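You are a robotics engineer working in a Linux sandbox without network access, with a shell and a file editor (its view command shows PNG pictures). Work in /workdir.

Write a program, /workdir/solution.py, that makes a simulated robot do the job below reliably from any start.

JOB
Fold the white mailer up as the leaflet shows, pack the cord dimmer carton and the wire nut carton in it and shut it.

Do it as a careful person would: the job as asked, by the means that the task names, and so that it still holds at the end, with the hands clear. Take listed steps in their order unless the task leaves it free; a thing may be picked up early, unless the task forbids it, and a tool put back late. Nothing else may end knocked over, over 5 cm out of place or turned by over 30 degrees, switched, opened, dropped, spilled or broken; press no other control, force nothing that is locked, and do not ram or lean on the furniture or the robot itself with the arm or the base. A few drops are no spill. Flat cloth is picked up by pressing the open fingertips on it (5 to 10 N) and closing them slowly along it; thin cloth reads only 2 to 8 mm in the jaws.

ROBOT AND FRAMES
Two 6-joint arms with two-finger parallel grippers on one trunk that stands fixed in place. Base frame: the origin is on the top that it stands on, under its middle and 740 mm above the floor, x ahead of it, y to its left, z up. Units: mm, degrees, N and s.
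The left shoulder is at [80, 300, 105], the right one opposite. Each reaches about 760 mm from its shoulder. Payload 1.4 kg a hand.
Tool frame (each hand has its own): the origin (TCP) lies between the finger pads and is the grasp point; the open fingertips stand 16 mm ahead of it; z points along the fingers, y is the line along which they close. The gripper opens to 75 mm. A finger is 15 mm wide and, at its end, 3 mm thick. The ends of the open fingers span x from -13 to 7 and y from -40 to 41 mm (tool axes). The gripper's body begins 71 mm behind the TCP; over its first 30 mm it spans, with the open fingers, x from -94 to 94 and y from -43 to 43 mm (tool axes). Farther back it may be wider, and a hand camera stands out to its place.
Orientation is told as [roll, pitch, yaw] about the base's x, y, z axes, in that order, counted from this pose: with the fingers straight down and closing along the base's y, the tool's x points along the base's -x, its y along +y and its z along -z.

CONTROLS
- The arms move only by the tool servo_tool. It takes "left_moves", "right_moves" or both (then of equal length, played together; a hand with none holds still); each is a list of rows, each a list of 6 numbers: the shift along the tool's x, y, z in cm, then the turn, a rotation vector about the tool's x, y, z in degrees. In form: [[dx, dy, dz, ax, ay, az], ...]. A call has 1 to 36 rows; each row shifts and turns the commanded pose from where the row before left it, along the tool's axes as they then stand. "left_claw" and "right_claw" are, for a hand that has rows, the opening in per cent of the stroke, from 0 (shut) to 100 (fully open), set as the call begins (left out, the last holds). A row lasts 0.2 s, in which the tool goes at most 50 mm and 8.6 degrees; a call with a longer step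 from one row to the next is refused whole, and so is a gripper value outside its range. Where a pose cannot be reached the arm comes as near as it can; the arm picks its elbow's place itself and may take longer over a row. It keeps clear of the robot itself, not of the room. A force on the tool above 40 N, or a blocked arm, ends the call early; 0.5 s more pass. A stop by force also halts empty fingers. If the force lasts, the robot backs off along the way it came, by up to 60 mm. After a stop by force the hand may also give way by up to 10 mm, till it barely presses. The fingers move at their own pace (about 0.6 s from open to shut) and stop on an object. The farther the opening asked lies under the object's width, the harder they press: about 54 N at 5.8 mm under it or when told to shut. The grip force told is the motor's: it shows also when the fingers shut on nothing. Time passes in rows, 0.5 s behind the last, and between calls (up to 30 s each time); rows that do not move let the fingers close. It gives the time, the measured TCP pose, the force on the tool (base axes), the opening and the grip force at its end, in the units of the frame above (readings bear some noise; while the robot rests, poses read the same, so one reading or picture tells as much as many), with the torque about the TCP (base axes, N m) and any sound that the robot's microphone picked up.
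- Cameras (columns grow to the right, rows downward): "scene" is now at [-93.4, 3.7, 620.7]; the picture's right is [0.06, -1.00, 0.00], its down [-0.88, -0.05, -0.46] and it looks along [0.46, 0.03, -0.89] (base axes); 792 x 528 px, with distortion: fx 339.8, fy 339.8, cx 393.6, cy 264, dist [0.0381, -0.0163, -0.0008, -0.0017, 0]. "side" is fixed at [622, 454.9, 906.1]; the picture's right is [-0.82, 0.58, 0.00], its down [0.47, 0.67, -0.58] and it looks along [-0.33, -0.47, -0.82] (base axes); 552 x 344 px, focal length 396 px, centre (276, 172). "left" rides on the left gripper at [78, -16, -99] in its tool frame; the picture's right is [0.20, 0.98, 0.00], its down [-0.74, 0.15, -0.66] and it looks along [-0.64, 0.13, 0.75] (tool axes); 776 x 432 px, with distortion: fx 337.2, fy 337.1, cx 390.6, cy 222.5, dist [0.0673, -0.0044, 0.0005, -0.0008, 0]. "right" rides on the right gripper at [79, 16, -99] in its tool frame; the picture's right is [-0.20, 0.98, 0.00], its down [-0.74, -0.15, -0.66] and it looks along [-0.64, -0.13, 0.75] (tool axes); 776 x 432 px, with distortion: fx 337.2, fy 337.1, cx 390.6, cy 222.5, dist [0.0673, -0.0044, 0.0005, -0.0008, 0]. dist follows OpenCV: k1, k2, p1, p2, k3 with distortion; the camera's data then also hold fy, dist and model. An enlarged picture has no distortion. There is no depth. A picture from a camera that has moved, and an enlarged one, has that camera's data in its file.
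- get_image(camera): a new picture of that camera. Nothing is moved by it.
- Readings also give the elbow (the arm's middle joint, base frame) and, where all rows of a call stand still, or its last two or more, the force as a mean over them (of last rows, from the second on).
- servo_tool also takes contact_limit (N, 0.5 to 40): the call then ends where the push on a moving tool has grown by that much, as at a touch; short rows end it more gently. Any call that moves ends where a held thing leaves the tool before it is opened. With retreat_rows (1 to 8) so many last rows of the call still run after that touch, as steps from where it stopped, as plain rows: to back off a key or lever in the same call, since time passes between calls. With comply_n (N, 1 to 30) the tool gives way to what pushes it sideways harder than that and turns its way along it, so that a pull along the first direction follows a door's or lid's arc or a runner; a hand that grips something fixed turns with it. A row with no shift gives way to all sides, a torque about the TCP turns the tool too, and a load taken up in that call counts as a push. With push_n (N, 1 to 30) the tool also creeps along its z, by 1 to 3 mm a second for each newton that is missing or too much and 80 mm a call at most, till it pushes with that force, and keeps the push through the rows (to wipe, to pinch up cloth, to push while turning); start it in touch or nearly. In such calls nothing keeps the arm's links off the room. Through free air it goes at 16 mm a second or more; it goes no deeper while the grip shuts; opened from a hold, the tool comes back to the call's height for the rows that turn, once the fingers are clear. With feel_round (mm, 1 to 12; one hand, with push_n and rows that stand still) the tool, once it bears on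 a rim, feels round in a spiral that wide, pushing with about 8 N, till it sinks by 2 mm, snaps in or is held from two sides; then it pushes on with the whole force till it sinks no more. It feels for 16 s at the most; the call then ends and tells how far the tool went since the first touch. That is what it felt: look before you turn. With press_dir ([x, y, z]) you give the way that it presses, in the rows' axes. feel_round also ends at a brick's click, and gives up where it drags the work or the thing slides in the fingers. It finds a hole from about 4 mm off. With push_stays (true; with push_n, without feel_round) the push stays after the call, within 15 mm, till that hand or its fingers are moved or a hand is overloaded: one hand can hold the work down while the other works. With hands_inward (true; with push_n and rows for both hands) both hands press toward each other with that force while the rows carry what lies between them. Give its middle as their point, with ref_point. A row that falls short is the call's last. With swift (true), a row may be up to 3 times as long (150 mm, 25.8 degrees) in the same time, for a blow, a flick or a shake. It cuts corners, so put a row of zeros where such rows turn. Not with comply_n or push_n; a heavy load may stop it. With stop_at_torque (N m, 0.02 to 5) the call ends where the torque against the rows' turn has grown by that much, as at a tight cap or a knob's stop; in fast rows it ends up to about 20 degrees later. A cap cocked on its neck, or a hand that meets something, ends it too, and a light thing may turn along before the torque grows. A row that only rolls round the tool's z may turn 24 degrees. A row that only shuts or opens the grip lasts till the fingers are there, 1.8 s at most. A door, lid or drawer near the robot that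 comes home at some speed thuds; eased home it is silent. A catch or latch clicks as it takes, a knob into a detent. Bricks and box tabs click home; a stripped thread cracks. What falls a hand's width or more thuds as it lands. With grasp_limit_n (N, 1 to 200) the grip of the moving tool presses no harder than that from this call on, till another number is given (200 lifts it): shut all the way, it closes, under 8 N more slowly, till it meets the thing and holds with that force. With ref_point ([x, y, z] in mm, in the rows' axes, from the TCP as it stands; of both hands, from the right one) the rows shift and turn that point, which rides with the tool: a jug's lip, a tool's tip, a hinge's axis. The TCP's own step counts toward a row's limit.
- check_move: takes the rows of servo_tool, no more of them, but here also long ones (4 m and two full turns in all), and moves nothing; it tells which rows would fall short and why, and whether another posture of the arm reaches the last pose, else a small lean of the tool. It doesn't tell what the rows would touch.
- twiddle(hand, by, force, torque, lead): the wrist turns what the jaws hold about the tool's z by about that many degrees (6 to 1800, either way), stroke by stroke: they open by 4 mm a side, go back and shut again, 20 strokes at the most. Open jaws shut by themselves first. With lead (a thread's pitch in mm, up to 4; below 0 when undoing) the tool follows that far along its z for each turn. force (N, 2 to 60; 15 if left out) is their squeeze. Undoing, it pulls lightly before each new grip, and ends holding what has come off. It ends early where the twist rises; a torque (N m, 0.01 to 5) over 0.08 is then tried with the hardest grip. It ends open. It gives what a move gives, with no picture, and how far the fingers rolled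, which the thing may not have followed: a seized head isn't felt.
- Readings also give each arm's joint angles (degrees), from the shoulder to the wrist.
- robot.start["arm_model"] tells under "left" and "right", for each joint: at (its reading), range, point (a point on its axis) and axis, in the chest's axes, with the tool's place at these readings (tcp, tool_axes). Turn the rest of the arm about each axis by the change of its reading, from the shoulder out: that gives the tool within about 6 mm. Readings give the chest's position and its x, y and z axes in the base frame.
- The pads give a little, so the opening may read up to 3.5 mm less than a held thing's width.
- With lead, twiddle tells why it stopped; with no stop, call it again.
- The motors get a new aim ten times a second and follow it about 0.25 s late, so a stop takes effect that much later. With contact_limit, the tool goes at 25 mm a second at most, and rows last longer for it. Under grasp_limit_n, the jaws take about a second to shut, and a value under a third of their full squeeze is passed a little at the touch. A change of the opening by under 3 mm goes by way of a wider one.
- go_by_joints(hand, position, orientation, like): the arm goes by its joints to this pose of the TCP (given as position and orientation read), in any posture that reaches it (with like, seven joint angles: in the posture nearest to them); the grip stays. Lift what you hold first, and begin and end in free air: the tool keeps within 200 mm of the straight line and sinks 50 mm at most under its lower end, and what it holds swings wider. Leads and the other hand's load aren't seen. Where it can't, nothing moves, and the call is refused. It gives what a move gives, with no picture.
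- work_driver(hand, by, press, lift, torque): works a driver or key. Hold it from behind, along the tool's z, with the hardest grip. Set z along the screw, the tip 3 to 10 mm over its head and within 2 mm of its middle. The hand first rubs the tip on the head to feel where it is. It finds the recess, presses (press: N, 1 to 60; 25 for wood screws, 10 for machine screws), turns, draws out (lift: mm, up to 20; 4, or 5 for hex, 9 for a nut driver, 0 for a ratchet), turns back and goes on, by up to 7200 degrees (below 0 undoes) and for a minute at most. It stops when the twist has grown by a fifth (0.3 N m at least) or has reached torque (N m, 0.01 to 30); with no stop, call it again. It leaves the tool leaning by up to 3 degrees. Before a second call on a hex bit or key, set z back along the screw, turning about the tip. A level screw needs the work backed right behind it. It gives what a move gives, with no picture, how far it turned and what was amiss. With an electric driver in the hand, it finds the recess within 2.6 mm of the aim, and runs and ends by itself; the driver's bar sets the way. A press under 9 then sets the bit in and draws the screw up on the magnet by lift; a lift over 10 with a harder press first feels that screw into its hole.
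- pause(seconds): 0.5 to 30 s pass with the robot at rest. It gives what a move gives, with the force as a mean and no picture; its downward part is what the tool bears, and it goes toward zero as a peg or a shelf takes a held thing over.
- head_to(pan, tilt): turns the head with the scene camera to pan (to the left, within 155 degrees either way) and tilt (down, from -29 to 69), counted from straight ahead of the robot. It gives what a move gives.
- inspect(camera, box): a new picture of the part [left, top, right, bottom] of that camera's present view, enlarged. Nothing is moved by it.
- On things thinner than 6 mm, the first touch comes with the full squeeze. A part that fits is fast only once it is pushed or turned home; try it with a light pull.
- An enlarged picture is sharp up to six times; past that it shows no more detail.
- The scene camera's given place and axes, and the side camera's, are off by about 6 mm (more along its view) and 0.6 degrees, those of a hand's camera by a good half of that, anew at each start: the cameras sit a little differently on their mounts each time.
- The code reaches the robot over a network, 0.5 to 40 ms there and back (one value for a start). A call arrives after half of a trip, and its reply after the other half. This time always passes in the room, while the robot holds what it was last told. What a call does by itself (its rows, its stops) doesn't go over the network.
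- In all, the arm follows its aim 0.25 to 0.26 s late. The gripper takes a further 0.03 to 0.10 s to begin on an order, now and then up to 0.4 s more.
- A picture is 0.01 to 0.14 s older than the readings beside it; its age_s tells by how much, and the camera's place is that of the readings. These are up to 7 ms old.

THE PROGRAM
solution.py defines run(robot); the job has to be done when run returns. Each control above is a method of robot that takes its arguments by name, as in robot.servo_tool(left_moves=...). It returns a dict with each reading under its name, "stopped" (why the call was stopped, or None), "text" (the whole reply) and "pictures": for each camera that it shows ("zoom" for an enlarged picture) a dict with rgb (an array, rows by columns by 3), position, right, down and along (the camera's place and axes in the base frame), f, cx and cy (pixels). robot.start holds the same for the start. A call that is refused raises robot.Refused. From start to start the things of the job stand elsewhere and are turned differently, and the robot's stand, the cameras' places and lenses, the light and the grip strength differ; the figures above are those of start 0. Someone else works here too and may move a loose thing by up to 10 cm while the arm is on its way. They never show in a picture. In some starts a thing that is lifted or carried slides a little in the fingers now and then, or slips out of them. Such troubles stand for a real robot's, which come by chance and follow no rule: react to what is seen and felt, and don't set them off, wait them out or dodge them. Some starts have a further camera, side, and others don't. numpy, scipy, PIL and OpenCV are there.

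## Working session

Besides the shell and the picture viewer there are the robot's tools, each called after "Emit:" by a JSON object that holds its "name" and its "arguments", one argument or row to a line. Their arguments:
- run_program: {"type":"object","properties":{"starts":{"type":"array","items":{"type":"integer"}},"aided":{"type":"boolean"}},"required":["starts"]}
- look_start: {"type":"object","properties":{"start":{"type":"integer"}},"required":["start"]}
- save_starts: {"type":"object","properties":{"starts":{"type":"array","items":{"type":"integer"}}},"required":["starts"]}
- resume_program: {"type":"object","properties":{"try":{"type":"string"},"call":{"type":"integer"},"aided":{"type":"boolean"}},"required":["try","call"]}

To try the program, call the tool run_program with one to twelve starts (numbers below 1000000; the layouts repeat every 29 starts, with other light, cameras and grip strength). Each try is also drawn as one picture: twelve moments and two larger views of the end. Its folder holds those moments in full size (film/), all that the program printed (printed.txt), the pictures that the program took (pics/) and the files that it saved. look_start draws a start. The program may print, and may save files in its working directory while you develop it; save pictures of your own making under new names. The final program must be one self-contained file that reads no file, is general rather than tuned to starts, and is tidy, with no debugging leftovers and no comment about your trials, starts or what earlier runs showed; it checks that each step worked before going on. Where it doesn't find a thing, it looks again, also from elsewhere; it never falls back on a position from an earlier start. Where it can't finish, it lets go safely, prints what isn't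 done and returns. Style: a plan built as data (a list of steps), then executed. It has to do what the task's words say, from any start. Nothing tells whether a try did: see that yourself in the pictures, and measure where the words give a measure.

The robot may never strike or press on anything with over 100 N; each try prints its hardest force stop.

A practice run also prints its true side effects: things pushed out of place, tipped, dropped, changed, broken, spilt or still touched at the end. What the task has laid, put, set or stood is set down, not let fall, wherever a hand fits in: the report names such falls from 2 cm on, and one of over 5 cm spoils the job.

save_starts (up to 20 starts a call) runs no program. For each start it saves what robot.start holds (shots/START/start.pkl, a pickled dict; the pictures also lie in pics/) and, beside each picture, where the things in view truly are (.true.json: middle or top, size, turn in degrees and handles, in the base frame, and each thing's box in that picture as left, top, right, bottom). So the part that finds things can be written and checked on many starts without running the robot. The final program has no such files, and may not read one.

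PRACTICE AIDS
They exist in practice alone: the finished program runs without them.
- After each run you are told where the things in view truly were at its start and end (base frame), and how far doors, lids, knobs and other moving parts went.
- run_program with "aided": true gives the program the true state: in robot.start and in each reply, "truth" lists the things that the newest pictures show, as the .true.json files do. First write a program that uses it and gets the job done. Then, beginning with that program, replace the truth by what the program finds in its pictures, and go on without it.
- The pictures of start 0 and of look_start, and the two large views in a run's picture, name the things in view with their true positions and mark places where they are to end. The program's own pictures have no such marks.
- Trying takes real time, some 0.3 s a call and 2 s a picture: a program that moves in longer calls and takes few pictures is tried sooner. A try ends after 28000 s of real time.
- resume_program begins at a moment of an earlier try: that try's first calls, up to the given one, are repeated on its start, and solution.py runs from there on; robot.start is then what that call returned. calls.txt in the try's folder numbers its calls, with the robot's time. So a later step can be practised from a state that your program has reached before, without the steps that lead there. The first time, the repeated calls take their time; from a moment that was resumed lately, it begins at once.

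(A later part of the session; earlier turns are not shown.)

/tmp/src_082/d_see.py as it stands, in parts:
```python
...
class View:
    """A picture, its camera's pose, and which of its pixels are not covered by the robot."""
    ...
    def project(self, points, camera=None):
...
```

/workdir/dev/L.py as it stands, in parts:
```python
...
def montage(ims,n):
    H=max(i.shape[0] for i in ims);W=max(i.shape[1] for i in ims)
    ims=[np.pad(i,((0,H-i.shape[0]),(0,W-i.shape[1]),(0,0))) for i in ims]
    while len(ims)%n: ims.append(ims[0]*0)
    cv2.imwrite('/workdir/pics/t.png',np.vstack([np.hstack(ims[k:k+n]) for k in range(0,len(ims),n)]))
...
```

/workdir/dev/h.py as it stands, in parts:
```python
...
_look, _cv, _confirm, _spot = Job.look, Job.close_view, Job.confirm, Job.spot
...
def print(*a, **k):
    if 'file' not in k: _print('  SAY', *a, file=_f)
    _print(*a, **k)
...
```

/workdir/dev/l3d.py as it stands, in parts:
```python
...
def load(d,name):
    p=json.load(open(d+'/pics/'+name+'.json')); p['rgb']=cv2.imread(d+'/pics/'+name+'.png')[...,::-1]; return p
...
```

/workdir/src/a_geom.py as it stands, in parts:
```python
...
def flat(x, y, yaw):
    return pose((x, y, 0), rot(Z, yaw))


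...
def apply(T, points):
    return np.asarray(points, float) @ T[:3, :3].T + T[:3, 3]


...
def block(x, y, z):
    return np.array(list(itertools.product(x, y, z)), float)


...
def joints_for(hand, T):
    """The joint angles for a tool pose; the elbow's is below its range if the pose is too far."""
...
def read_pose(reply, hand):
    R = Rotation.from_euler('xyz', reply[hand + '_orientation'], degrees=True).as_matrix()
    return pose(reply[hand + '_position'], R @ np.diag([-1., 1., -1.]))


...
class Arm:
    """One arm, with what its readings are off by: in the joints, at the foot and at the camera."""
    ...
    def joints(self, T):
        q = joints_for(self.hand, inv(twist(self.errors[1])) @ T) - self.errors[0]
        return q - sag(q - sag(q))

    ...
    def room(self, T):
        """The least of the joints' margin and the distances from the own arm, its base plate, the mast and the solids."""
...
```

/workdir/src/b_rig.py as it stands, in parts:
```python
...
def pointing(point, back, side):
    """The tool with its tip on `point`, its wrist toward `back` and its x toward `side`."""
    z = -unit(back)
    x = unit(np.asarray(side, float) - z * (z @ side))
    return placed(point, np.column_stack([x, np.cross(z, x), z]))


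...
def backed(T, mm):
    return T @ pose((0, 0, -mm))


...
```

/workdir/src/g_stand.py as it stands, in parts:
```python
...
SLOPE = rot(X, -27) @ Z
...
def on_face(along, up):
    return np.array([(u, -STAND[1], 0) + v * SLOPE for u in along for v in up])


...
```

```bash
cd /workdir; for s in 3 32 61; do echo == $s; grep -E "STEP (1|2|4|5|6|7|18|19|26|27) |STAND|MOVED|TEXT|SPOT|SAY|CAL|ELBOW" runs/094_start$s/log.txt | grep -v "click\|a creak\|SAY Not" | sed 's/M(.*//; s/\[0\.[0-9]*, [01]\.[0-9]*\]//; s/array//g' | cut -c1-150 | head -75; done
```

```text
== 3
STEP 1 slide the leaflet out of the way t=3.2
  STAND left (([430., 189.]), 13)  ([431.0, 191.0, 133.0], 13.0, 0)
  STAND left (([421., 186.]), 13)  ([431.0, 191.0, 133.0], 13.0, 0)
   MOVED mailer leaflet [431.0, 184.0, 135.0] [684.0, 218.0, 142.0] 3.0 4
   MOVED mailer leaflet [684.0, 218.0, 142.0] [683.0, 226.0, 133.0] 3.0 0
  STAND left (([682., 224.]), 3)  ([683.0, 226.0, 133.0], 3.0, 0)
  STAND left (([796., 228.]), -1)  ([683.0, 226.0, 133.0], 3.0, 0)
STEP 2 check the arms against the cameras t=27.9
  CAL {'scene': 1} of {'scene': 1} scene [ 0.1  0.1  1.7 -0.4  0.3  0. ] [0. 0. 0. 0. 0. 0.] [0. 0. 0. 0. 0. 0.]
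  CAL {'scene': 1, 'left': 5} of {'scene': 1, 'left': 5} scene [ 1.7  4.5  1.8 -0.4  0.3  0.1] [ 0.7 -1.6  1.  -2.5  0.7  0.3] [0. 0. 0. 0. 0. 0.]
  CAL {'scene': 1, 'left': 5, 'right': 6} of {'scene': 1, 'left': 5, 'right': 7} scene [-2.9  5.6  1.8 -0.4  0.3 -0.2] [ 1.2 -1.6  1.  -2.5  0.7  0.3]
STEP 4 make room by the cord dimmer carton t=84.2
  SPOT scene cord (([ 728., -133.,    0.]), -37) (([ 732., -128.,    9.]), -37.0)
STEP 5 make room by the wire nut carton t=84.2
  SPOT scene wire (([154., -42.,   0.]), 109) (([155., -44.,   9.]), 110.0)
  SPOT left wire (([154., -42.,   0.]), 109) (([155., -44.,   9.]), 110.0)
   MOVED wire nut carton [158.0, -43.0, 9.0] [22.0, 115.0, 27.0] 150.0 1
   MOVED wire nut carton [22.0, 115.0, 27.0] [22.0, 117.0, 12.0] 150.0 0
STEP 6 draw the blank between the hands t=114.1
STEP 7 check the arms at the place of work t=177.5
  CAL {'scene': 2, 'left': 5, 'right': 6} of {'scene': 2, 'left': 5, 'right': 7} scene [-3.2  5.3  1.3 -0.4  0.2 -0.2] [ 1.2 -1.6  1.  -2.5  0.7  0.3]
  CAL {'scene': 2, 'left': 13, 'right': 6} of {'scene': 2, 'left': 14, 'right': 7} scene [-1.1  3.6  1.1 -0.4  0.2 -0.4] [ 1.5 -0.6 -0.1 -2.5  0.8  0.
  CAL {'scene': 2, 'left': 13, 'right': 14} of {'scene': 2, 'left': 14, 'right': 15} scene [-1.4  3.3  1.2 -0.4  0.2 -0.4] [ 1.5 -0.5 -0.1 -2.5  0.8  
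 298.9 job.play({'left': [swung(a, 5, 4, -4)  l [-152   67  104] lag[  7 -11  13] F14 w2.6 ELBOW384 
STEP 18 pack the cord dimmer carton t=603.5
   MOVED mailer leaflet [683.0, 226.0, 133.0] [789.0, 229.0, 133.0] 0.0 0
   MOVED cord dimmer carton [739.0, -122.0, 9.0] [646.0, -150.0, 9.0] -24.0 0
  SPOT right cord (([ 644., -158.,    0.]), -24) (([ 643., -160.,    9.]), -24.0)
   MOVED cord dimmer carton [647.0, -149.0, 9.0] [550.0, -154.0, 9.0] -24.0 0
  SPOT right cord None (([ 546., -163.,    9.]), -25.0)
  SAY pack the cord dimmer carton: the cord dimmer carton is gone; trying again
  SPOT scene cord None (([ 546., -163.,    9.]), -25.0)
  SPOT scene cord None (([ 546., -163.,    9.]), -25.0)
  SPOT left cord None (([ 546., -163.,    9.]), -25.0)
  SPOT right cord None (([ 546., -163.,    9.]), -25.0)
  SPOT right cord None (([ 546., -163.,    9.]), -25.0)
  SPOT right cord None (([ 546., -163.,    9.]), -25.0)
  SPOT right cord None (([ 546., -163.,    9.]), -25.0)
  SAY pack the cord dimmer carton: the cord dimmer carton is not seen; trying again
  SPOT scene cord None (([ 546., -163.,    9.]), -25.0)
  SPOT scene cord None (([ 546., -163.,    9.]), -25.0)
  SPOT left cord None (([ 546., -163.,    9.]), -25.0)
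  SPOT right cord None (([ 546., -163.,    9.]), -25.0)
  SPOT right cord None (([ 546., -163.,    9.]), -25.0)
  SPOT right cord None (([ 546., -163.,    9.]), -25.0)
  SPOT right cord None (([ 546., -163.,    9.]), -25.0)
  SAY pack the cord dimmer carton: the cord dimmer carton is not seen; trying again
  SPOT scene cord None (([ 546., -163.,    9.]), -25.0)
  SPOT scene cord None (([ 546., -163.,    9.]), -25.0)
  SPOT left cord None (([ 546., -163.,    9.]), -25.0)
  SPOT right cord None (([ 546., -163.,    9.]), -25.0)
  SPOT right cord None (([ 546., -163.,    9.]), -25.0)
  SPOT right cord None (([ 546., -163.,    9.]), -25.0)
  SPOT right cord None (([ 546., -163.,    9.]), -25.0)
  SAY pack the cord dimmer carton: the cord dimmer carton is not seen; trying again
  SPOT scene cord None (([ 546., -163.,    9.]), -25.0)
  SPOT scene cord None (([ 546., -163.,    9.]), -25.0)
  SPOT left cord None (([ 546., -163.,    9.]), -25.0)
  SPOT right cord None (([ 546., -163.,    9.]), -25.0)
  SPOT right cord None (([ 546., -163.,    9.]), -25.0)
  SPOT right cord None (([ 546., -163.,    9.]), -25.0)
  SPOT right cord None (([ 546., -163.,    9.]), -25.0)
  SAY Stopped: the cord dimmer carton is not seen.
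== 32
STEP 1 slide the leaflet out of the way t=3.0
  STAND left (([418., 183.]), 14)  ([431.0, 191.0, 133.0], 13.0, 0)
  STAND left (([418., 183.]), 14)  ([431.0, 191.0, 133.0], 13.0, 0)
   MOVED mailer leaflet [432.0, 185.0, 136.0] [686.0, 214.0, 139.0] 3.0 4
  STAND left (([676., 215.]), 3)  ([689.0, 221.0, 133.0], 3.0, 0)
  STAND left (([783., 221.]), 0)  ([689.0, 221.0, 133.0], 3.0, 0)
STEP 2 check the arms against the cameras t=27.0
  CAL {'scene': 1} of {'scene': 1} scene [-0.1  0.2  6.8 -0.3  0.1  0. ] [0. 0. 0. 0. 0. 0.] [0. 0. 0. 0. 0. 0.]
  CAL {'scene': 1, 'left': 7} of {'scene': 1, 'left': 7} scene [ 7.3  4.4  6.8 -0.3  0.1 -0.1] [ 0.6 -1.2  0.6 -3.1  0.9  0.1] [0. 0. 0. 0. 0. 0.]
  CAL {'scene': 1, 'left': 7, 'right': 7} of {'scene': 1, 'left': 7, 'right': 7} scene [-0.3  8.   6.8 -0.3  0.1 -0.5] [ 1.4 -1.2  0.6 -3.1  0.9  0.2]
STEP 4 make room by the cord dimmer carton t=87.2
  SPOT scene cord (([ 730., -135.,    0.]), -36) (([ 738., -129.,    9.]), -37.0)
STEP 5 make room by the wire nut carton t=87.2
  SPOT scene wire (([156., -44.,   0.]), 109) (([161., -48.,   9.]), 110.0)
  SPOT left wire (([154., -46.,   0.]), 109) (([161., -48.,   9.]), 110.0)
   MOVED wire nut carton [156.0, -43.0, 9.0] [20.0, 121.0, 22.0] 151.0 1
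   MOVED wire nut carton [20.0, 121.0, 22.0] [20.0, 123.0, 9.0] 151.0 1
STEP 6 draw the blank between the hands t=119.1
  SAY draw the blank between the hands: the blank does not follow the fingers; trying again
STEP 7 check the arms at the place of work t=199.1
  CAL {'scene': 2, 'left': 7, 'right': 7} of {'scene': 2, 'left': 7, 'right': 7} scene [-0.6  7.9  6.1 -0.3  0.1 -0.5] [ 1.4 -1.2  0.6 -3.1  0.9  0.2]
  CAL {'scene': 2, 'left': 14, 'right': 7} of {'scene': 2, 'left': 14, 'right': 7} scene [-0.8  8.3  6.  -0.3  0.1 -0.5] [ 1.3 -0.8  0.4 -2.8  0.9  0.
  CAL {'scene': 2, 'left': 14, 'right': 13} of {'scene': 2, 'left': 14, 'right': 14} scene [-0.7  8.4  6.  -0.3  0.1 -0.5] [ 1.3 -0.8  0.4 -2.9  0.9  
 321.4 job.play({'left': [swung(a, 5, 4, -4)  l [-152   68  106] lag[  7 -12  14] F16 w2.6 ELBOW384 
STEP 18 pack the cord dimmer carton t=621.2
   MOVED cord dimmer carton [737.0, -123.0, 9.0] [683.0, -139.0, 9.0] -30.0 0
  SPOT right cord None (([ 681., -143.,    9.]), -30.0)
  SAY pack the cord dimmer carton: the cord dimmer carton is gone; trying again
  SPOT scene cord (([ 684., -147.,    0.]), -28) (([ 681., -143.,    9.]), -30.0)
   MOVED cord dimmer carton [684.0, -139.0, 9.0] [586.0, -144.0, 9.0] -30.0 0
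  SPOT right cord None (([ 584., -148.,    9.]), -30.0)
  SAY pack the cord dimmer carton: the cord dimmer carton is gone; trying again
  SPOT scene cord None (([ 584., -148.,    9.]), -30.0)
  SPOT scene cord None (([ 584., -148.,    9.]), -30.0)
  SPOT left cord None (([ 584., -148.,    9.]), -30.0)
  SPOT right cord None (([ 584., -148.,    9.]), -30.0)
  SPOT right cord None (([ 584., -148.,    9.]), -30.0)
  SPOT right cord None (([ 584., -148.,    9.]), -30.0)
  SPOT right cord None (([ 584., -148.,    9.]), -30.0)
  SAY pack the cord dimmer carton: the cord dimmer carton is not seen; trying again
  SPOT scene cord None (([ 584., -148.,    9.]), -30.0)
  SPOT scene cord None (([ 584., -148.,    9.]), -30.0)
  SPOT left cord None (([ 584., -148.,    9.]), -30.0)
  SPOT right cord None (([ 584., -148.,    9.]), -30.0)
  SPOT right cord None (([ 584., -148.,    9.]), -30.0)
  SPOT right cord None (([ 584., -148.,    9.]), -30.0)
  SPOT right cord None (([ 584., -148.,    9.]), -30.0)
  SAY pack the cord dimmer carton: the cord dimmer carton is not seen; trying again
  SPOT scene cord None (([ 584., -148.,    9.]), -30.0)
  SPOT scene cord None (([ 584., -148.,    9.]), -30.0)
  SPOT left cord None (([ 584., -148.,    9.]), -30.0)
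  SPOT right cord None (([ 584., -148.,    9.]), -30.0)
  SPOT right cord None (([ 584., -148.,    9.]), -30.0)
  SPOT right cord None (([ 584., -148.,    9.]), -30.0)
  SPOT right cord None (([ 584., -148.,    9.]), -30.0)
  SAY Stopped: the cord dimmer carton is not seen.
== 61
STEP 1 slide the leaflet out of the way t=3.2
  STAND left (([421., 192.]), 14)  ([431.0, 191.0, 133.0], 13.0, 0)
  STAND left (([421., 192.]), 14)  ([431.0, 191.0, 133.0], 13.0, 0)
   MOVED mailer leaflet [432.0, 188.0, 135.0] [682.0, 221.0, 139.0] 3.0 4
  STAND left (([670., 232.]), 3)  ([683.0, 229.0, 133.0], 3.0, 0)
  STAND left (([788., 240.]), 1)  ([683.0, 229.0, 133.0], 3.0, 0)
STEP 2 check the arms against the cameras t=27.5
  CAL {'scene': 1} of {'scene': 1} scene [-0.2  0.2  1.1 -0.7 -0.2  0. ] [0. 0. 0. 0. 0. 0.] [0. 0. 0. 0. 0. 0.]
  CAL {'scene': 1, 'left': 6} of {'scene': 1, 'left': 6} scene [ 5.1  1.3  1.1 -0.7 -0.2 -0.1] [ 0.6 -1.8  0.8 -3.1  0.9  0.2] [0. 0. 0. 0. 0. 0.]
  CAL {'scene': 1, 'left': 6, 'right': 6} of {'scene': 1, 'left': 6, 'right': 7} scene [-2.6  4.7  1.1 -0.7 -0.2 -0.5] [ 1.5 -1.8  0.9 -3.   0.9  0.3]
STEP 4 make room by the cord dimmer carton t=84.4
  SPOT scene cord (([ 732., -135.,    0.]), -36) (([ 739., -127.,    9.]), -37.0)
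STEP 5 make room by the wire nut carton t=84.4
  SPOT scene wire (([156., -44.,   0.]), 109) (([161., -48.,   9.]), 110.0)
  SPOT left wire (([154., -45.,   0.]), 109) (([161., -48.,   9.]), 110.0)
   MOVED wire nut carton [156.0, -43.0, 9.0] [23.0, 121.0, 24.0] 151.0 1
   MOVED wire nut carton [23.0, 121.0, 24.0] [23.0, 120.0, 9.0] 151.0 1
STEP 6 draw the blank between the hands t=115.8
  SAY draw the blank between the hands: the blank does not follow the fingers; trying again
STEP 7 check the arms at the place of work t=196.0
  CAL {'scene': 2, 'left': 6, 'right': 6} of {'scene': 2, 'left': 6, 'right': 7} scene [-3.   4.5  0.4 -0.6 -0.3 -0.5] [ 1.5 -1.8  0.9 -3.   0.9  0.3]
  CAL {'scene': 2, 'left': 13, 'right': 6} of {'scene': 2, 'left': 14, 'right': 7} scene [-2.5  5.3  0.2 -0.7 -0.3 -0.5] [ 1.4 -0.7  0.1 -2.7  0.9  0.
  CAL {'scene': 2, 'left': 13, 'right': 13} of {'scene': 2, 'left': 14, 'right': 15} scene [-2.7  5.3  0.3 -0.7 -0.3 -0.6] [ 1.4 -0.7  0.2 -2.7  0.9  
 321.8 job.play({'left': [swung(a, 5, 4, -4)  l [-148   64  104] lag[ 10 -15  13] F12 w2.5 ELBOW380 
STEP 18 pack the cord dimmer carton t=624.5
   MOVED cord dimmer carton [738.0, -123.0, 9.0] [643.0, -159.0, 9.0] -33.0 0
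   MOVED cord dimmer carton [644.0, -159.0, 9.0] [544.0, -164.0, 9.0] -33.0 0
  SPOT right cord (([ 546., -169.,    0.]), -34) (([ 541., -168.,    9.]), -33.0)
   MOVED cord dimmer carton [545.0, -162.0, 11.0] [277.0, -258.0, 24.0] 32.0 0
   MOVED cord dimmer carton [277.0, -258.0, 24.0] [277.0, -259.0, 9.0] 32.0 0
  SPOT right cord (([ 273., -264.,    0.]), 31) (([ 274., -261.,    9.]), 32.0)
   MOVED cord dimmer carton [277.0, -259.0, 9.0] [280.0, -271.0, 35.0] 91.0 0
   MOVED cord dimmer carton [280.0, -271.0, 35.0] [282.0, -20.0, 57.0] 92.0 0
   MOVED cord dimmer carton [282.0, -20.0, 57.0] [282.0, -22.0, 13.0] 92.0 0
STEP 19 pack the wire nut carton t=700.5
  SPOT left wire (([ 24., 122.,   0.]), 150) (([ 24., 120.,   9.]), 151.0)
   MOVED wire nut carton [24.0, 123.0, 9.0] [258.0, 228.0, 35.0] 93.0 0
   MOVED wire nut carton [258.0, 228.0, 35.0] [280.0, -22.0, 57.0] 93.0 1
   MOVED wire nut carton [280.0, -22.0, 57.0] [280.0, -22.0, 30.0] 93.0 1
 759.2 job.go_both({h: backed(wing(h, 52), 50 l [ -15 -120  157] lag[-1  0  2] F1 w30.2 ELBOW368 r [-14 122 155] lag[0 2 0] F2 w30.2 
STEP 26 push the box off the place of the leaflet t=863.7
   MOVED cord dimmer carton [280.0, -21.0, 12.0] [283.0, -73.0, 12.0] 93.0 0
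   MOVED wire nut carton [281.0, -23.0, 30.0] [283.0, -74.0, 30.0] 92.0 0
STEP 27 put the leaflet back t=878.7
  STAND left (([795., 231.]), 0)  ([683.0, 229.0, 133.0], 3.0, 0)
  SAY put the leaflet back: the leaflet cannot be slid to its place; trying again
  STAND left (([796., 231.]), 0)  ([683.0, 229.0, 133.0], 3.0, 0)
  SAY put the leaflet back: the leaflet cannot be slid to its place; trying again
  STAND left (([794., 231.]), 0)  ([683.0, 229.0, 133.0], 3.0, 0)
  SAY put the leaflet back: the leaflet cannot be slid to its place; trying again
  STAND left (([795., 231.]), 0)  ([683.0, 229.0, 133.0], 3.0, 0)
  SAY put the leaflet back: the leaflet cannot be slid to its place; trying again
  STAND left (([796., 231.]), 0)  ([683.0, 229.0, 133.0], 3.0, 0)
  SAY Stopped: the leaflet cannot be slid to its place.
```

View /workdir/runs/094_start61/film.png

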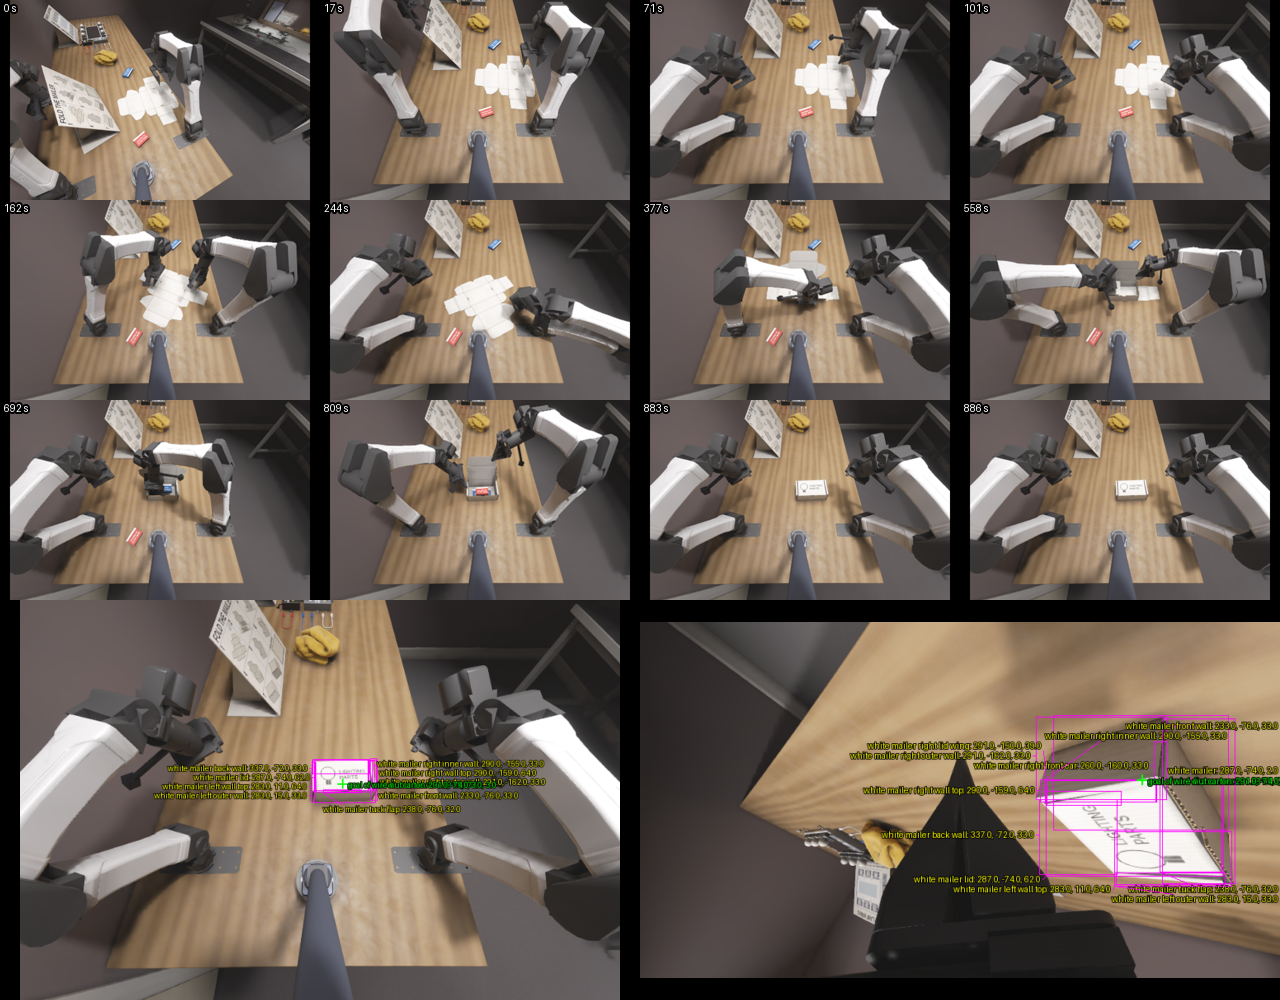

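```bash
cd /workdir && cat > dev/l3n.py <<'E'
exec(open('/workdir/dev/L.py').read())
ims=[]
for s in (3,32,61):
    fs=[f for f in sorted(glob.glob('runs/094_start%d/views/*_spot.pkl'%s))]
    n=0
    for f in fs:
        d=pickle.load(open(f,'rb'))
        if d['step'].startswith('pack the cord') and n<3:
            n+=1; v=View(d['picture'],d['reply'],d['camera']); v.pose=d['pose']; im=v.rgb[...,::-1].astype('u1').copy(); im[v.free<.5]//=2
            t=d['truth']['cord dimmer carton']; P=d['K']@flat(*t['centre'][:2],t['yaw'])
            for p in v.project(apply(P,block((-55,55),(-25,25),[18]))): cv2.circle(im,tuple(p.astype(int)),3,(0,0,255),-1)
            print(s,f[-12:],d['camera'],d['guess'][:2,3].round(),d['reply']['right_position'],d['reply']['right_orientation'])
            ims.append(cv2.resize(im,(500,280)))
montage(ims,3)
arm=Arm('left')
for x in (760,780,800,820):
    for u,k in ((-165,1),(-165,1.6),(-165,2.5),(-180,1)):
        T=flat(x,230,0)@pointing(on_face([u],[262])[0]+12*Y,SLOPE-k*X,-SLOPE); print(x,u,k,arm.joints(T).round(),round(arm.room(T)),round(arm.room(backed(T,80))))
E
python3 dev/l3n.py; grep -A28 "STEP 6 " runs/094_start32/log.txt | grep -E "LOOK|steer" | cut -c1-190; sed -n '/STEP 6 /,/STEP 7 /p' runs/094_start61/log.txt | grep -E "LOOK" | cut -c1-190
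```

```text
3 042_spot.pkl right [ 634. -167.] [601.3, -131.6, 80.7] [-4.2, 23.1, 140.0]
3 043_spot.pkl right [ 544. -158.] [334.3, -210.7, 498.1] [134.2, -33.3, -110.7]
3 046_spot.pkl scene [150.   0.] [268.1, -290.6, 170.4] [-28.4, -17.8, 62.8]
32 045_spot.pkl right [ 536. -169.] [537.8, -159.3, 77.6] [2.4, -13.8, -38.1]
32 048_spot.pkl scene [150.   0.] [265.3, -295.3, 171.3] [-28.1, -17.5, 62.1]
32 049_spot.pkl right [ 584. -147.] [575.1, -123.8, 83.6] [5.3, -24.9, -31.6]
61 045_spot.pkl right [ 539. -169.] [544.4, -158.4, 77.8] [3.4, -14.6, -37.7]
61 046_spot.pkl right [ 276. -260.] [281.0, -252.2, 75.7] [-0.6, -2.5, 29.9]
760 -165 1 [-5. 29. 53. 50. 68. 16.] 38 28
760 -165 1.6 [-4. 15. 81. 22. 73. 22.] 66 59
760 -165 2.5 [-2.  8. 97.  3. 78. 25.] 76 68
760 -180 1 [-5. 25. 59. 48. 67. 16.] 40 29
780 -165 1 [-5. 36. 41. 54. 68. 16.] 34 25
780 -165 1.6 [-3. 20. 75. 23. 73. 22.] 65 58
780 -165 2.5 [-2. 13. 92.  4. 78. 25.] 76 72
780 -180 1 [-5. 31. 50. 51. 68. 16.] 37 27
800 -165 1 [  -4.   51. -100.   67.   68.   17.] -102 18
800 -165 1.6 [-3. 25. 68. 25. 73. 22.] 63 58
800 -165 2.5 [-2. 17. 86.  5. 78. 25.] 76 74
800 -180 1 [-5. 39. 37. 56. 68. 16.] 32 23
820 -165 1 [  -4.   53. -100.   66.   68.   17.] -102 -102
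820 -165 1.6 [-3. 30. 60. 28. 73. 22.] 58 57
820 -165 2.5 [-2. 22. 80.  7. 79. 25.] 77 74
820 -180 1 [  -4.   52. -100.   67.   68.   17.] -102 -102
  LOOK cpu1.2 box(394.8 -252.3 -94.2) err(0.0 0.0 0.0) 
 130.5 job.steer({h: [raised(K @ T, -sink[h]) l [-252  -58    6] lag[ 3 19  8] F8 w29.4 r [  82 -106    3] lag[ 1 -3  4] F14 w30.2 M(395 -240 2 -90 t0) 
 131.9 job.steer({h: [raised(K @ T, -sink[h]) l [-259 -133    6] lag[ 3 23  8] F12 w29.3 r [ 77 -99   3] lag[ 4 -8  4] F15 w30.1 M(385 -217 2 -80 t0) 
 133.3 job.steer({h: [raised(K @ T, -sink[h]) l [-258 -189    4] lag[-2 26  7] F10 w29.1 r [ 65 -87   3] lag[  5 -13   4] F12 w30.1 M(380 -193 2 -71 t0) 
 134.4 job.steer({h: [raised(K @ T, -sink[h]) l [-252 -232    4] lag[-9 23  7] F9 w29.1 r [ 53 -74   3] lag[  6 -16   4] F13 w30.1 M(378 -173 2 -64 t0) 
 135.1 job.steer({h: [raised(K @ T, -sink[h]) l [-250 -236    4] lag[-14  15   6] F7 w29.4 r [ 51 -73   3] lag[  5 -18   4] F11 w30.1 M(378 -172 2 -63 t0) 
 135.9 job.steer({h: [raised(K @ T, -sink[h]) l [-249 -237    3] lag[-17   8   5] F8 w29.6 r [ 51 -71   4] lag[  4 -18   5] F7 w30.1 M(379 -170 2 -63 t0) 
 136.7 job.steer({h: [raised(K @ T, -sink[h]) l [-248 -236    3] lag[-20   0   6] F6 w29.6 r [ 50 -70   4] lag[  2 -17   5] F8 w30.1 M(380 -170 2 -63 t0) 
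  LOOK cpu1.0 box(377.6 -174.0 -63.2) err(-0.0 -0.0 0.0) 
 150.5 job.steer({h: [raised(K @ T, -sink[h]) l [-182   44    6] lag[13 16  7] F10 w29.4 r [   2 -182    3] lag[-7 -3  3] F10 w30.4 M(376 -165 2 -61 t0) 
 151.9 job.steer({h: [raised(K @ T, -sink[h]) l [-221   -9    6] lag[14 17  8] F11 w29.3 r [  15 -175    3] lag[-11  -8   3] F5 w30.4 M(364 -142 2 -49 t0) 
 153.2 job.steer({h: [raised(K @ T, -sink[h]) l [-242  -45    6] lag[13 19  8] F12 w29.1 r [  29 -156    3] lag[-9 -8  3] F4 w30.4 M(354 -121 2 -38 t0) 
 154.5 job.steer({h: [raised(K @ T, -sink[h]) l [-258  -81    6] lag[ 9 20  8] F11 w29.1 r [  31 -139    3] lag[ -9 -13   3] F4 w30.4 M(340 -100 2 -28 t0) 
 155.2 job.steer({h: [raised(K @ T, -sink[h]) l [-261  -90    6] lag[ 4 20  8] F11 w29.3 r [  31 -129    3] lag[ -9 -15   3] F5 w30.4 M(337 -92 2 -25 t0) 
 156.0 job.steer({h: [raised(K @ T, -sink[h]) l [-261  -90    6] lag[ 0 20  8] F10 w29.3 r [  31 -129    3] lag[ -9 -15   3] F6 w30.4 M(337 -92 2 -25 t0) 
 156.7 job.steer({h: [raised(K @ T, -sink[h]) l [-260  -90    6] lag[-4 19  8] F11 w29.4 r [  32 -128    3] lag[ -9 -15   3] F5 w30.4 M(337 -92 2 -25 t0) 
 157.4 job.steer({h: [raised(K @ T, -sink[h]) l [-260  -90    6] lag[-8 20  7] F11 w29.4 r [  32 -128    3] lag[ -8 -15   3] F5 w30.4 M(337 -92 2 -25 t0) 
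  LOOK cpu1.0 box(395.5 -251.6 -94.1) err(-0.0 0.0 0.0) 
  LOOK cpu0.9 box(386.0 -173.5 -66.4) err(0.0 0.0 0.0) 
  LOOK cpu0.9 box(337.4 -93.0 -26.5) err(0.0 -0.0 0.0) 
  LOOK cpu1.0 box(285.4 -15.9 24.1) err(0.0 -0.0 0.0) 
  LOOK cpu1.0 box(281.2 -12.7 26.5) err(-0.0 0.0 0.0) 
  LOOK cpu0.9 box(281.1 -12.7 26.5) err(-0.0 0.0 0.0) 
```

View /workdir/pics/t.png

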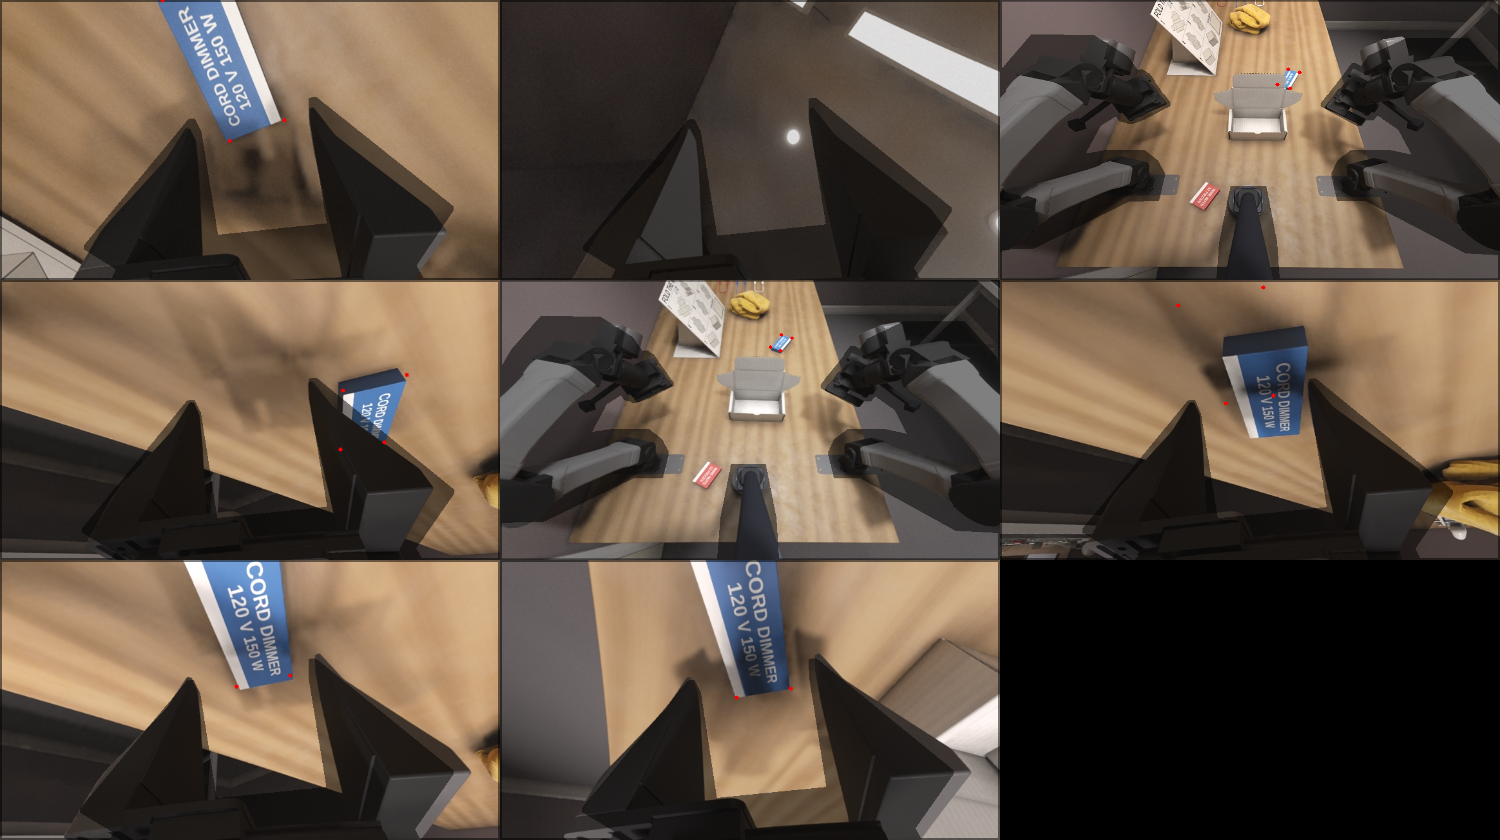

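```bash
cd /workdir && sed -n '/STEP 18 /,/SAY/p' runs/094_start3/log.txt | sed 's/M(.*//' | cut -c1-170; sed -n '/STEP 18 /,$p' runs/094_start32/log.txt | sed 's/M(.*//' | cut -c1-170 | head -34; python3 - <<'E'
exec(open('/workdir/dev/L.py').read())
for f in ('runs/094_start3/views/042_spot.pkl','runs/094_start3/views/043_spot.pkl','runs/094_start32/views/049_spot.pkl','runs/094_start32/views/045_spot.pkl'):
    d=pickle.load(open(f,'rb')); r=d['reply']; print(r['right_joint angles'],joints_for('right',read_pose(r,'right')).round(1),d['pose'][:3,3].round(),np.round(d['picture']['position']))
E
```

```text
STEP 18 pack the cord dimmer carton t=603.5
 607.3 job.grip(hand, 75)                     r [ 13 269 149] lag[ 1  0 -1] F0 w75.0 
 609.0 job.grip(hand, 0)                      r [ 13 269 149] lag[ 1  0 -1] F1 w0.0 
 615.5 job.reach({hand: raised(T, 40)})       r [ -7 162 580] lag[0 0 0] F2 w0.0 
   MOVED mailer leaflet [683.0, 226.0, 133.0] [789.0, 229.0, 133.0] 0.0 0
 625.2 job.go(hand, raised(T, 8), T, mm=16)   r [-422   75   50] lag[-15  -8  31] F17 w0.0 
   MOVED cord dimmer carton [739.0, -122.0, 9.0] [646.0, -150.0, 9.0] -24.0 0
 627.5 job.go(hand, arm.loaded(T, -10 * Z), * r [-296  125    5] lag[-18  -7  16] F8 w0.0 
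 628.9 job.go(hand, path[-1], raised(path[-1] r [-315  117   58] lag[-2  0 -2] F1 w0.0 
 630.5 job.grip(hand, 75)                     r [-315  118   59] lag[-2  1 -1] F0 w74.7 
 637.9 job.reach({hand: raised(place @ grip,  r [-323  113   59] lag[ 2  0 -1] F3 w74.7 
  SPOT right cord (array([ 644., -158.,    0.]), -24) (array([ 643., -160.,    9.]), -24.0)
 639.2 job.grip(hand, 75)                     r [-324  112   60] lag[ 1 -1  0] F3 w74.7 
 641.1 job.grip(hand, 0)                      r [-324  113   61] lag[ 1 -1  1] F3 w0.0 
 646.8 job.reach({hand: raised(T, 40)})       r [-322  117   60] lag[ 0  0 -2] F2 w0.0 
 648.0 job.go(hand, raised(T, 8), T, mm=16)   r [-321  117   23] lag[0 0 1] F1 w0.0 
   MOVED cord dimmer carton [647.0, -149.0, 9.0] [550.0, -154.0, 9.0] -24.0 0
 650.3 job.go(hand, arm.loaded(T, -10 * Z), * r [-219  118   18] lag[-34 -10  19] F9 w0.0 
 651.7 job.go(hand, path[-1], raised(path[-1] r [-223  118   60] lag[-1  0 -2] F2 w0.0 
 653.4 job.grip(hand, 75)                     r [-222  117   60] lag[-1  0 -2] F1 w75.0 
 659.5 job.reach({hand: raised(place @ grip,  r [-76 178 490] lag[-1  1 -1] F1 w75.0 
  SPOT right cord None (array([ 546., -163.,    9.]), -25.0)
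 663.7 self.park()                            r [ 11 267 150] lag[ 0 -2  0] F1 w75.0 
  SAY pack the cord dimmer carton: the cord dimmer carton is gone; trying again
STEP 18 pack the cord dimmer carton t=621.2
 625.3 job.grip(hand, 75)                     r [ 19 273 150] lag[ 1 -1  0] F1 w75.0 
 627.0 job.grip(hand, 0)                      r [ 19 273 150] lag[ 1 -1  0] F1 w0.0 
 633.4 job.reach({hand: raised(T, 40)})       r [ -6 164 581] lag[-2 -2  0] F1 w0.0 
 643.0 job.go(hand, raised(T, 8), T, mm=16)   r [-415   86   49] lag[-11  -8  29] F13 w0.0 
   MOVED cord dimmer carton [737.0, -123.0, 9.0] [683.0, -139.0, 9.0] -30.0 0
 645.4 job.go(hand, arm.loaded(T, -10 * Z), * r [-274  138   -6] lag[ 1 -4  4] F2 w0.0 
 646.7 job.go(hand, path[-1], raised(path[-1] r [-309  127   61] lag[ 1 -1  2] F2 w0.0 
 648.2 job.grip(hand, 75)                     r [-310  127   62] lag[ 1 -1  3] F2 w75.0 
 651.0 job.grip(hand, 0)                      r [-310  126   63] lag[ 1 -2  3] F1 w0.0 
 652.7 job.reach({hand: raised(T, 40)})       r [-310  126   64] lag[ 0 -2  3] F2 w0.0 
 653.9 job.go(hand, raised(T, 8), T, mm=16)   r [-311  126   24] lag[-1 -2  3] F0 w0.0 
 656.2 job.go(hand, arm.loaded(T, -10 * Z), * r [-181  135    3] lag[-7 -3  4] F4 w0.0 
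 657.5 job.go(hand, path[-1], raised(path[-1] r [-208  126   61] lag[ 2 -2 -1] F1 w0.0 
 659.2 job.grip(hand, 75)                     r [-209  126   62] lag[ 1 -2  0] F1 w75.0 
 661.1 job.reach({hand: raised(place @ grip,  r [-251  140   63] lag[-3 -3  3] F2 w75.0 
 661.8 ANCHOR                                 r [-247  143   58] lag[ 1  0 -2] F1 w75.0 
  SPOT right cord None (array([ 681., -143.,    9.]), -30.0)
 662.9 self.go(hand, T, width=max(self.width( r [-247  143   58] lag[0 0 0] F3 w75.0 
 663.6 self.go(hand, next((way for way in way r [-248  143   59] lag[0 0 1] F2 w75.0 
 666.8 self.park()                            r [ 19 276 151] lag[1 1 1] F0 w75.0 
  SAY pack the cord dimmer carton: the cord dimmer carton is gone; trying again
  LOOK cpu1.1 box(282.9 -25.1 177.1) err(-0.2 -0.4 -0.7) lefrea=83/89 lebaea=83/89 lein=97/88
  SPOT scene cord (array([ 684., -147.,    0.]), -28) (array([ 681., -143.,    9.]), -30.0)
 669.3 job.grip(hand, 75)                     r [  0 277 151] lag[1 2 1] F1 w75.0 
 671.1 job.grip(hand, 0)                      r [  0 276 150] lag[1 1 0] F0 w0.0 
 674.3 job.reach({hand: raised(T, 40)})       r [-365   92   63] lag[ 1 -1  1] F1 w0.0 
 675.4 job.go(hand, raised(T, 8), T, mm=16)   r [-366   93   21] lag[ 0 -1 -1] F1 w0.0 
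   MOVED cord dimmer carton [684.0, -139.0, 9.0] [586.0, -144.0, 9.0] -30.0 0
 677.8 job.go(hand, arm.loaded(T, -10 * Z), * r [-262  100   17] lag[-32 -11  19] F10 w0.0 
 679.1 job.go(hand, path[-1], raised(path[-1] r [-268   99   61] lag[-1  1  0] F1 w0.0 
 680.6 job.grip(hand, 75)                     r [-267   99   62] lag[-1  0  0] F1 w74.7 
 683.5 job.reach({hand: raised(place @ grip,  r [-294   97   63] lag[-3 -2  3] F1 w74.7 
 684.2 ANCHOR                                 r [-298   96   62] lag[-7 -4  2] F2 w74.7 
[26.7, 56.3, 0.0, 39.2, 70.9, 109.3, -116.5] [  26.6   56.1   39.5   70.8  109.3 -116.6] [ 619. -182.  193.] [ 612. -171.  202.]
[16.5, -44.1, 0.0, 127.6, -29.5, 97.4, 42.2] [ 16.4 -44.1 127.6 -29.5  97.3  42.2] [ 279. -151.  393.] [ 269. -149.  406.]
[20.4, 62.4, 0.0, 19.5, 78.0, 105.9, 48.0] [ 20.4  63.5  17.1  79.3 105.9  48. ] [476. -65. 141.] [482. -58. 141.]
[15.6, 55.8, 0.0, 32.2, 81.8, 99.6, 52.6] [15.6 55.9 31.9 82.  99.6 52.6] [462. -94. 159.] [466. -88. 155.]
```

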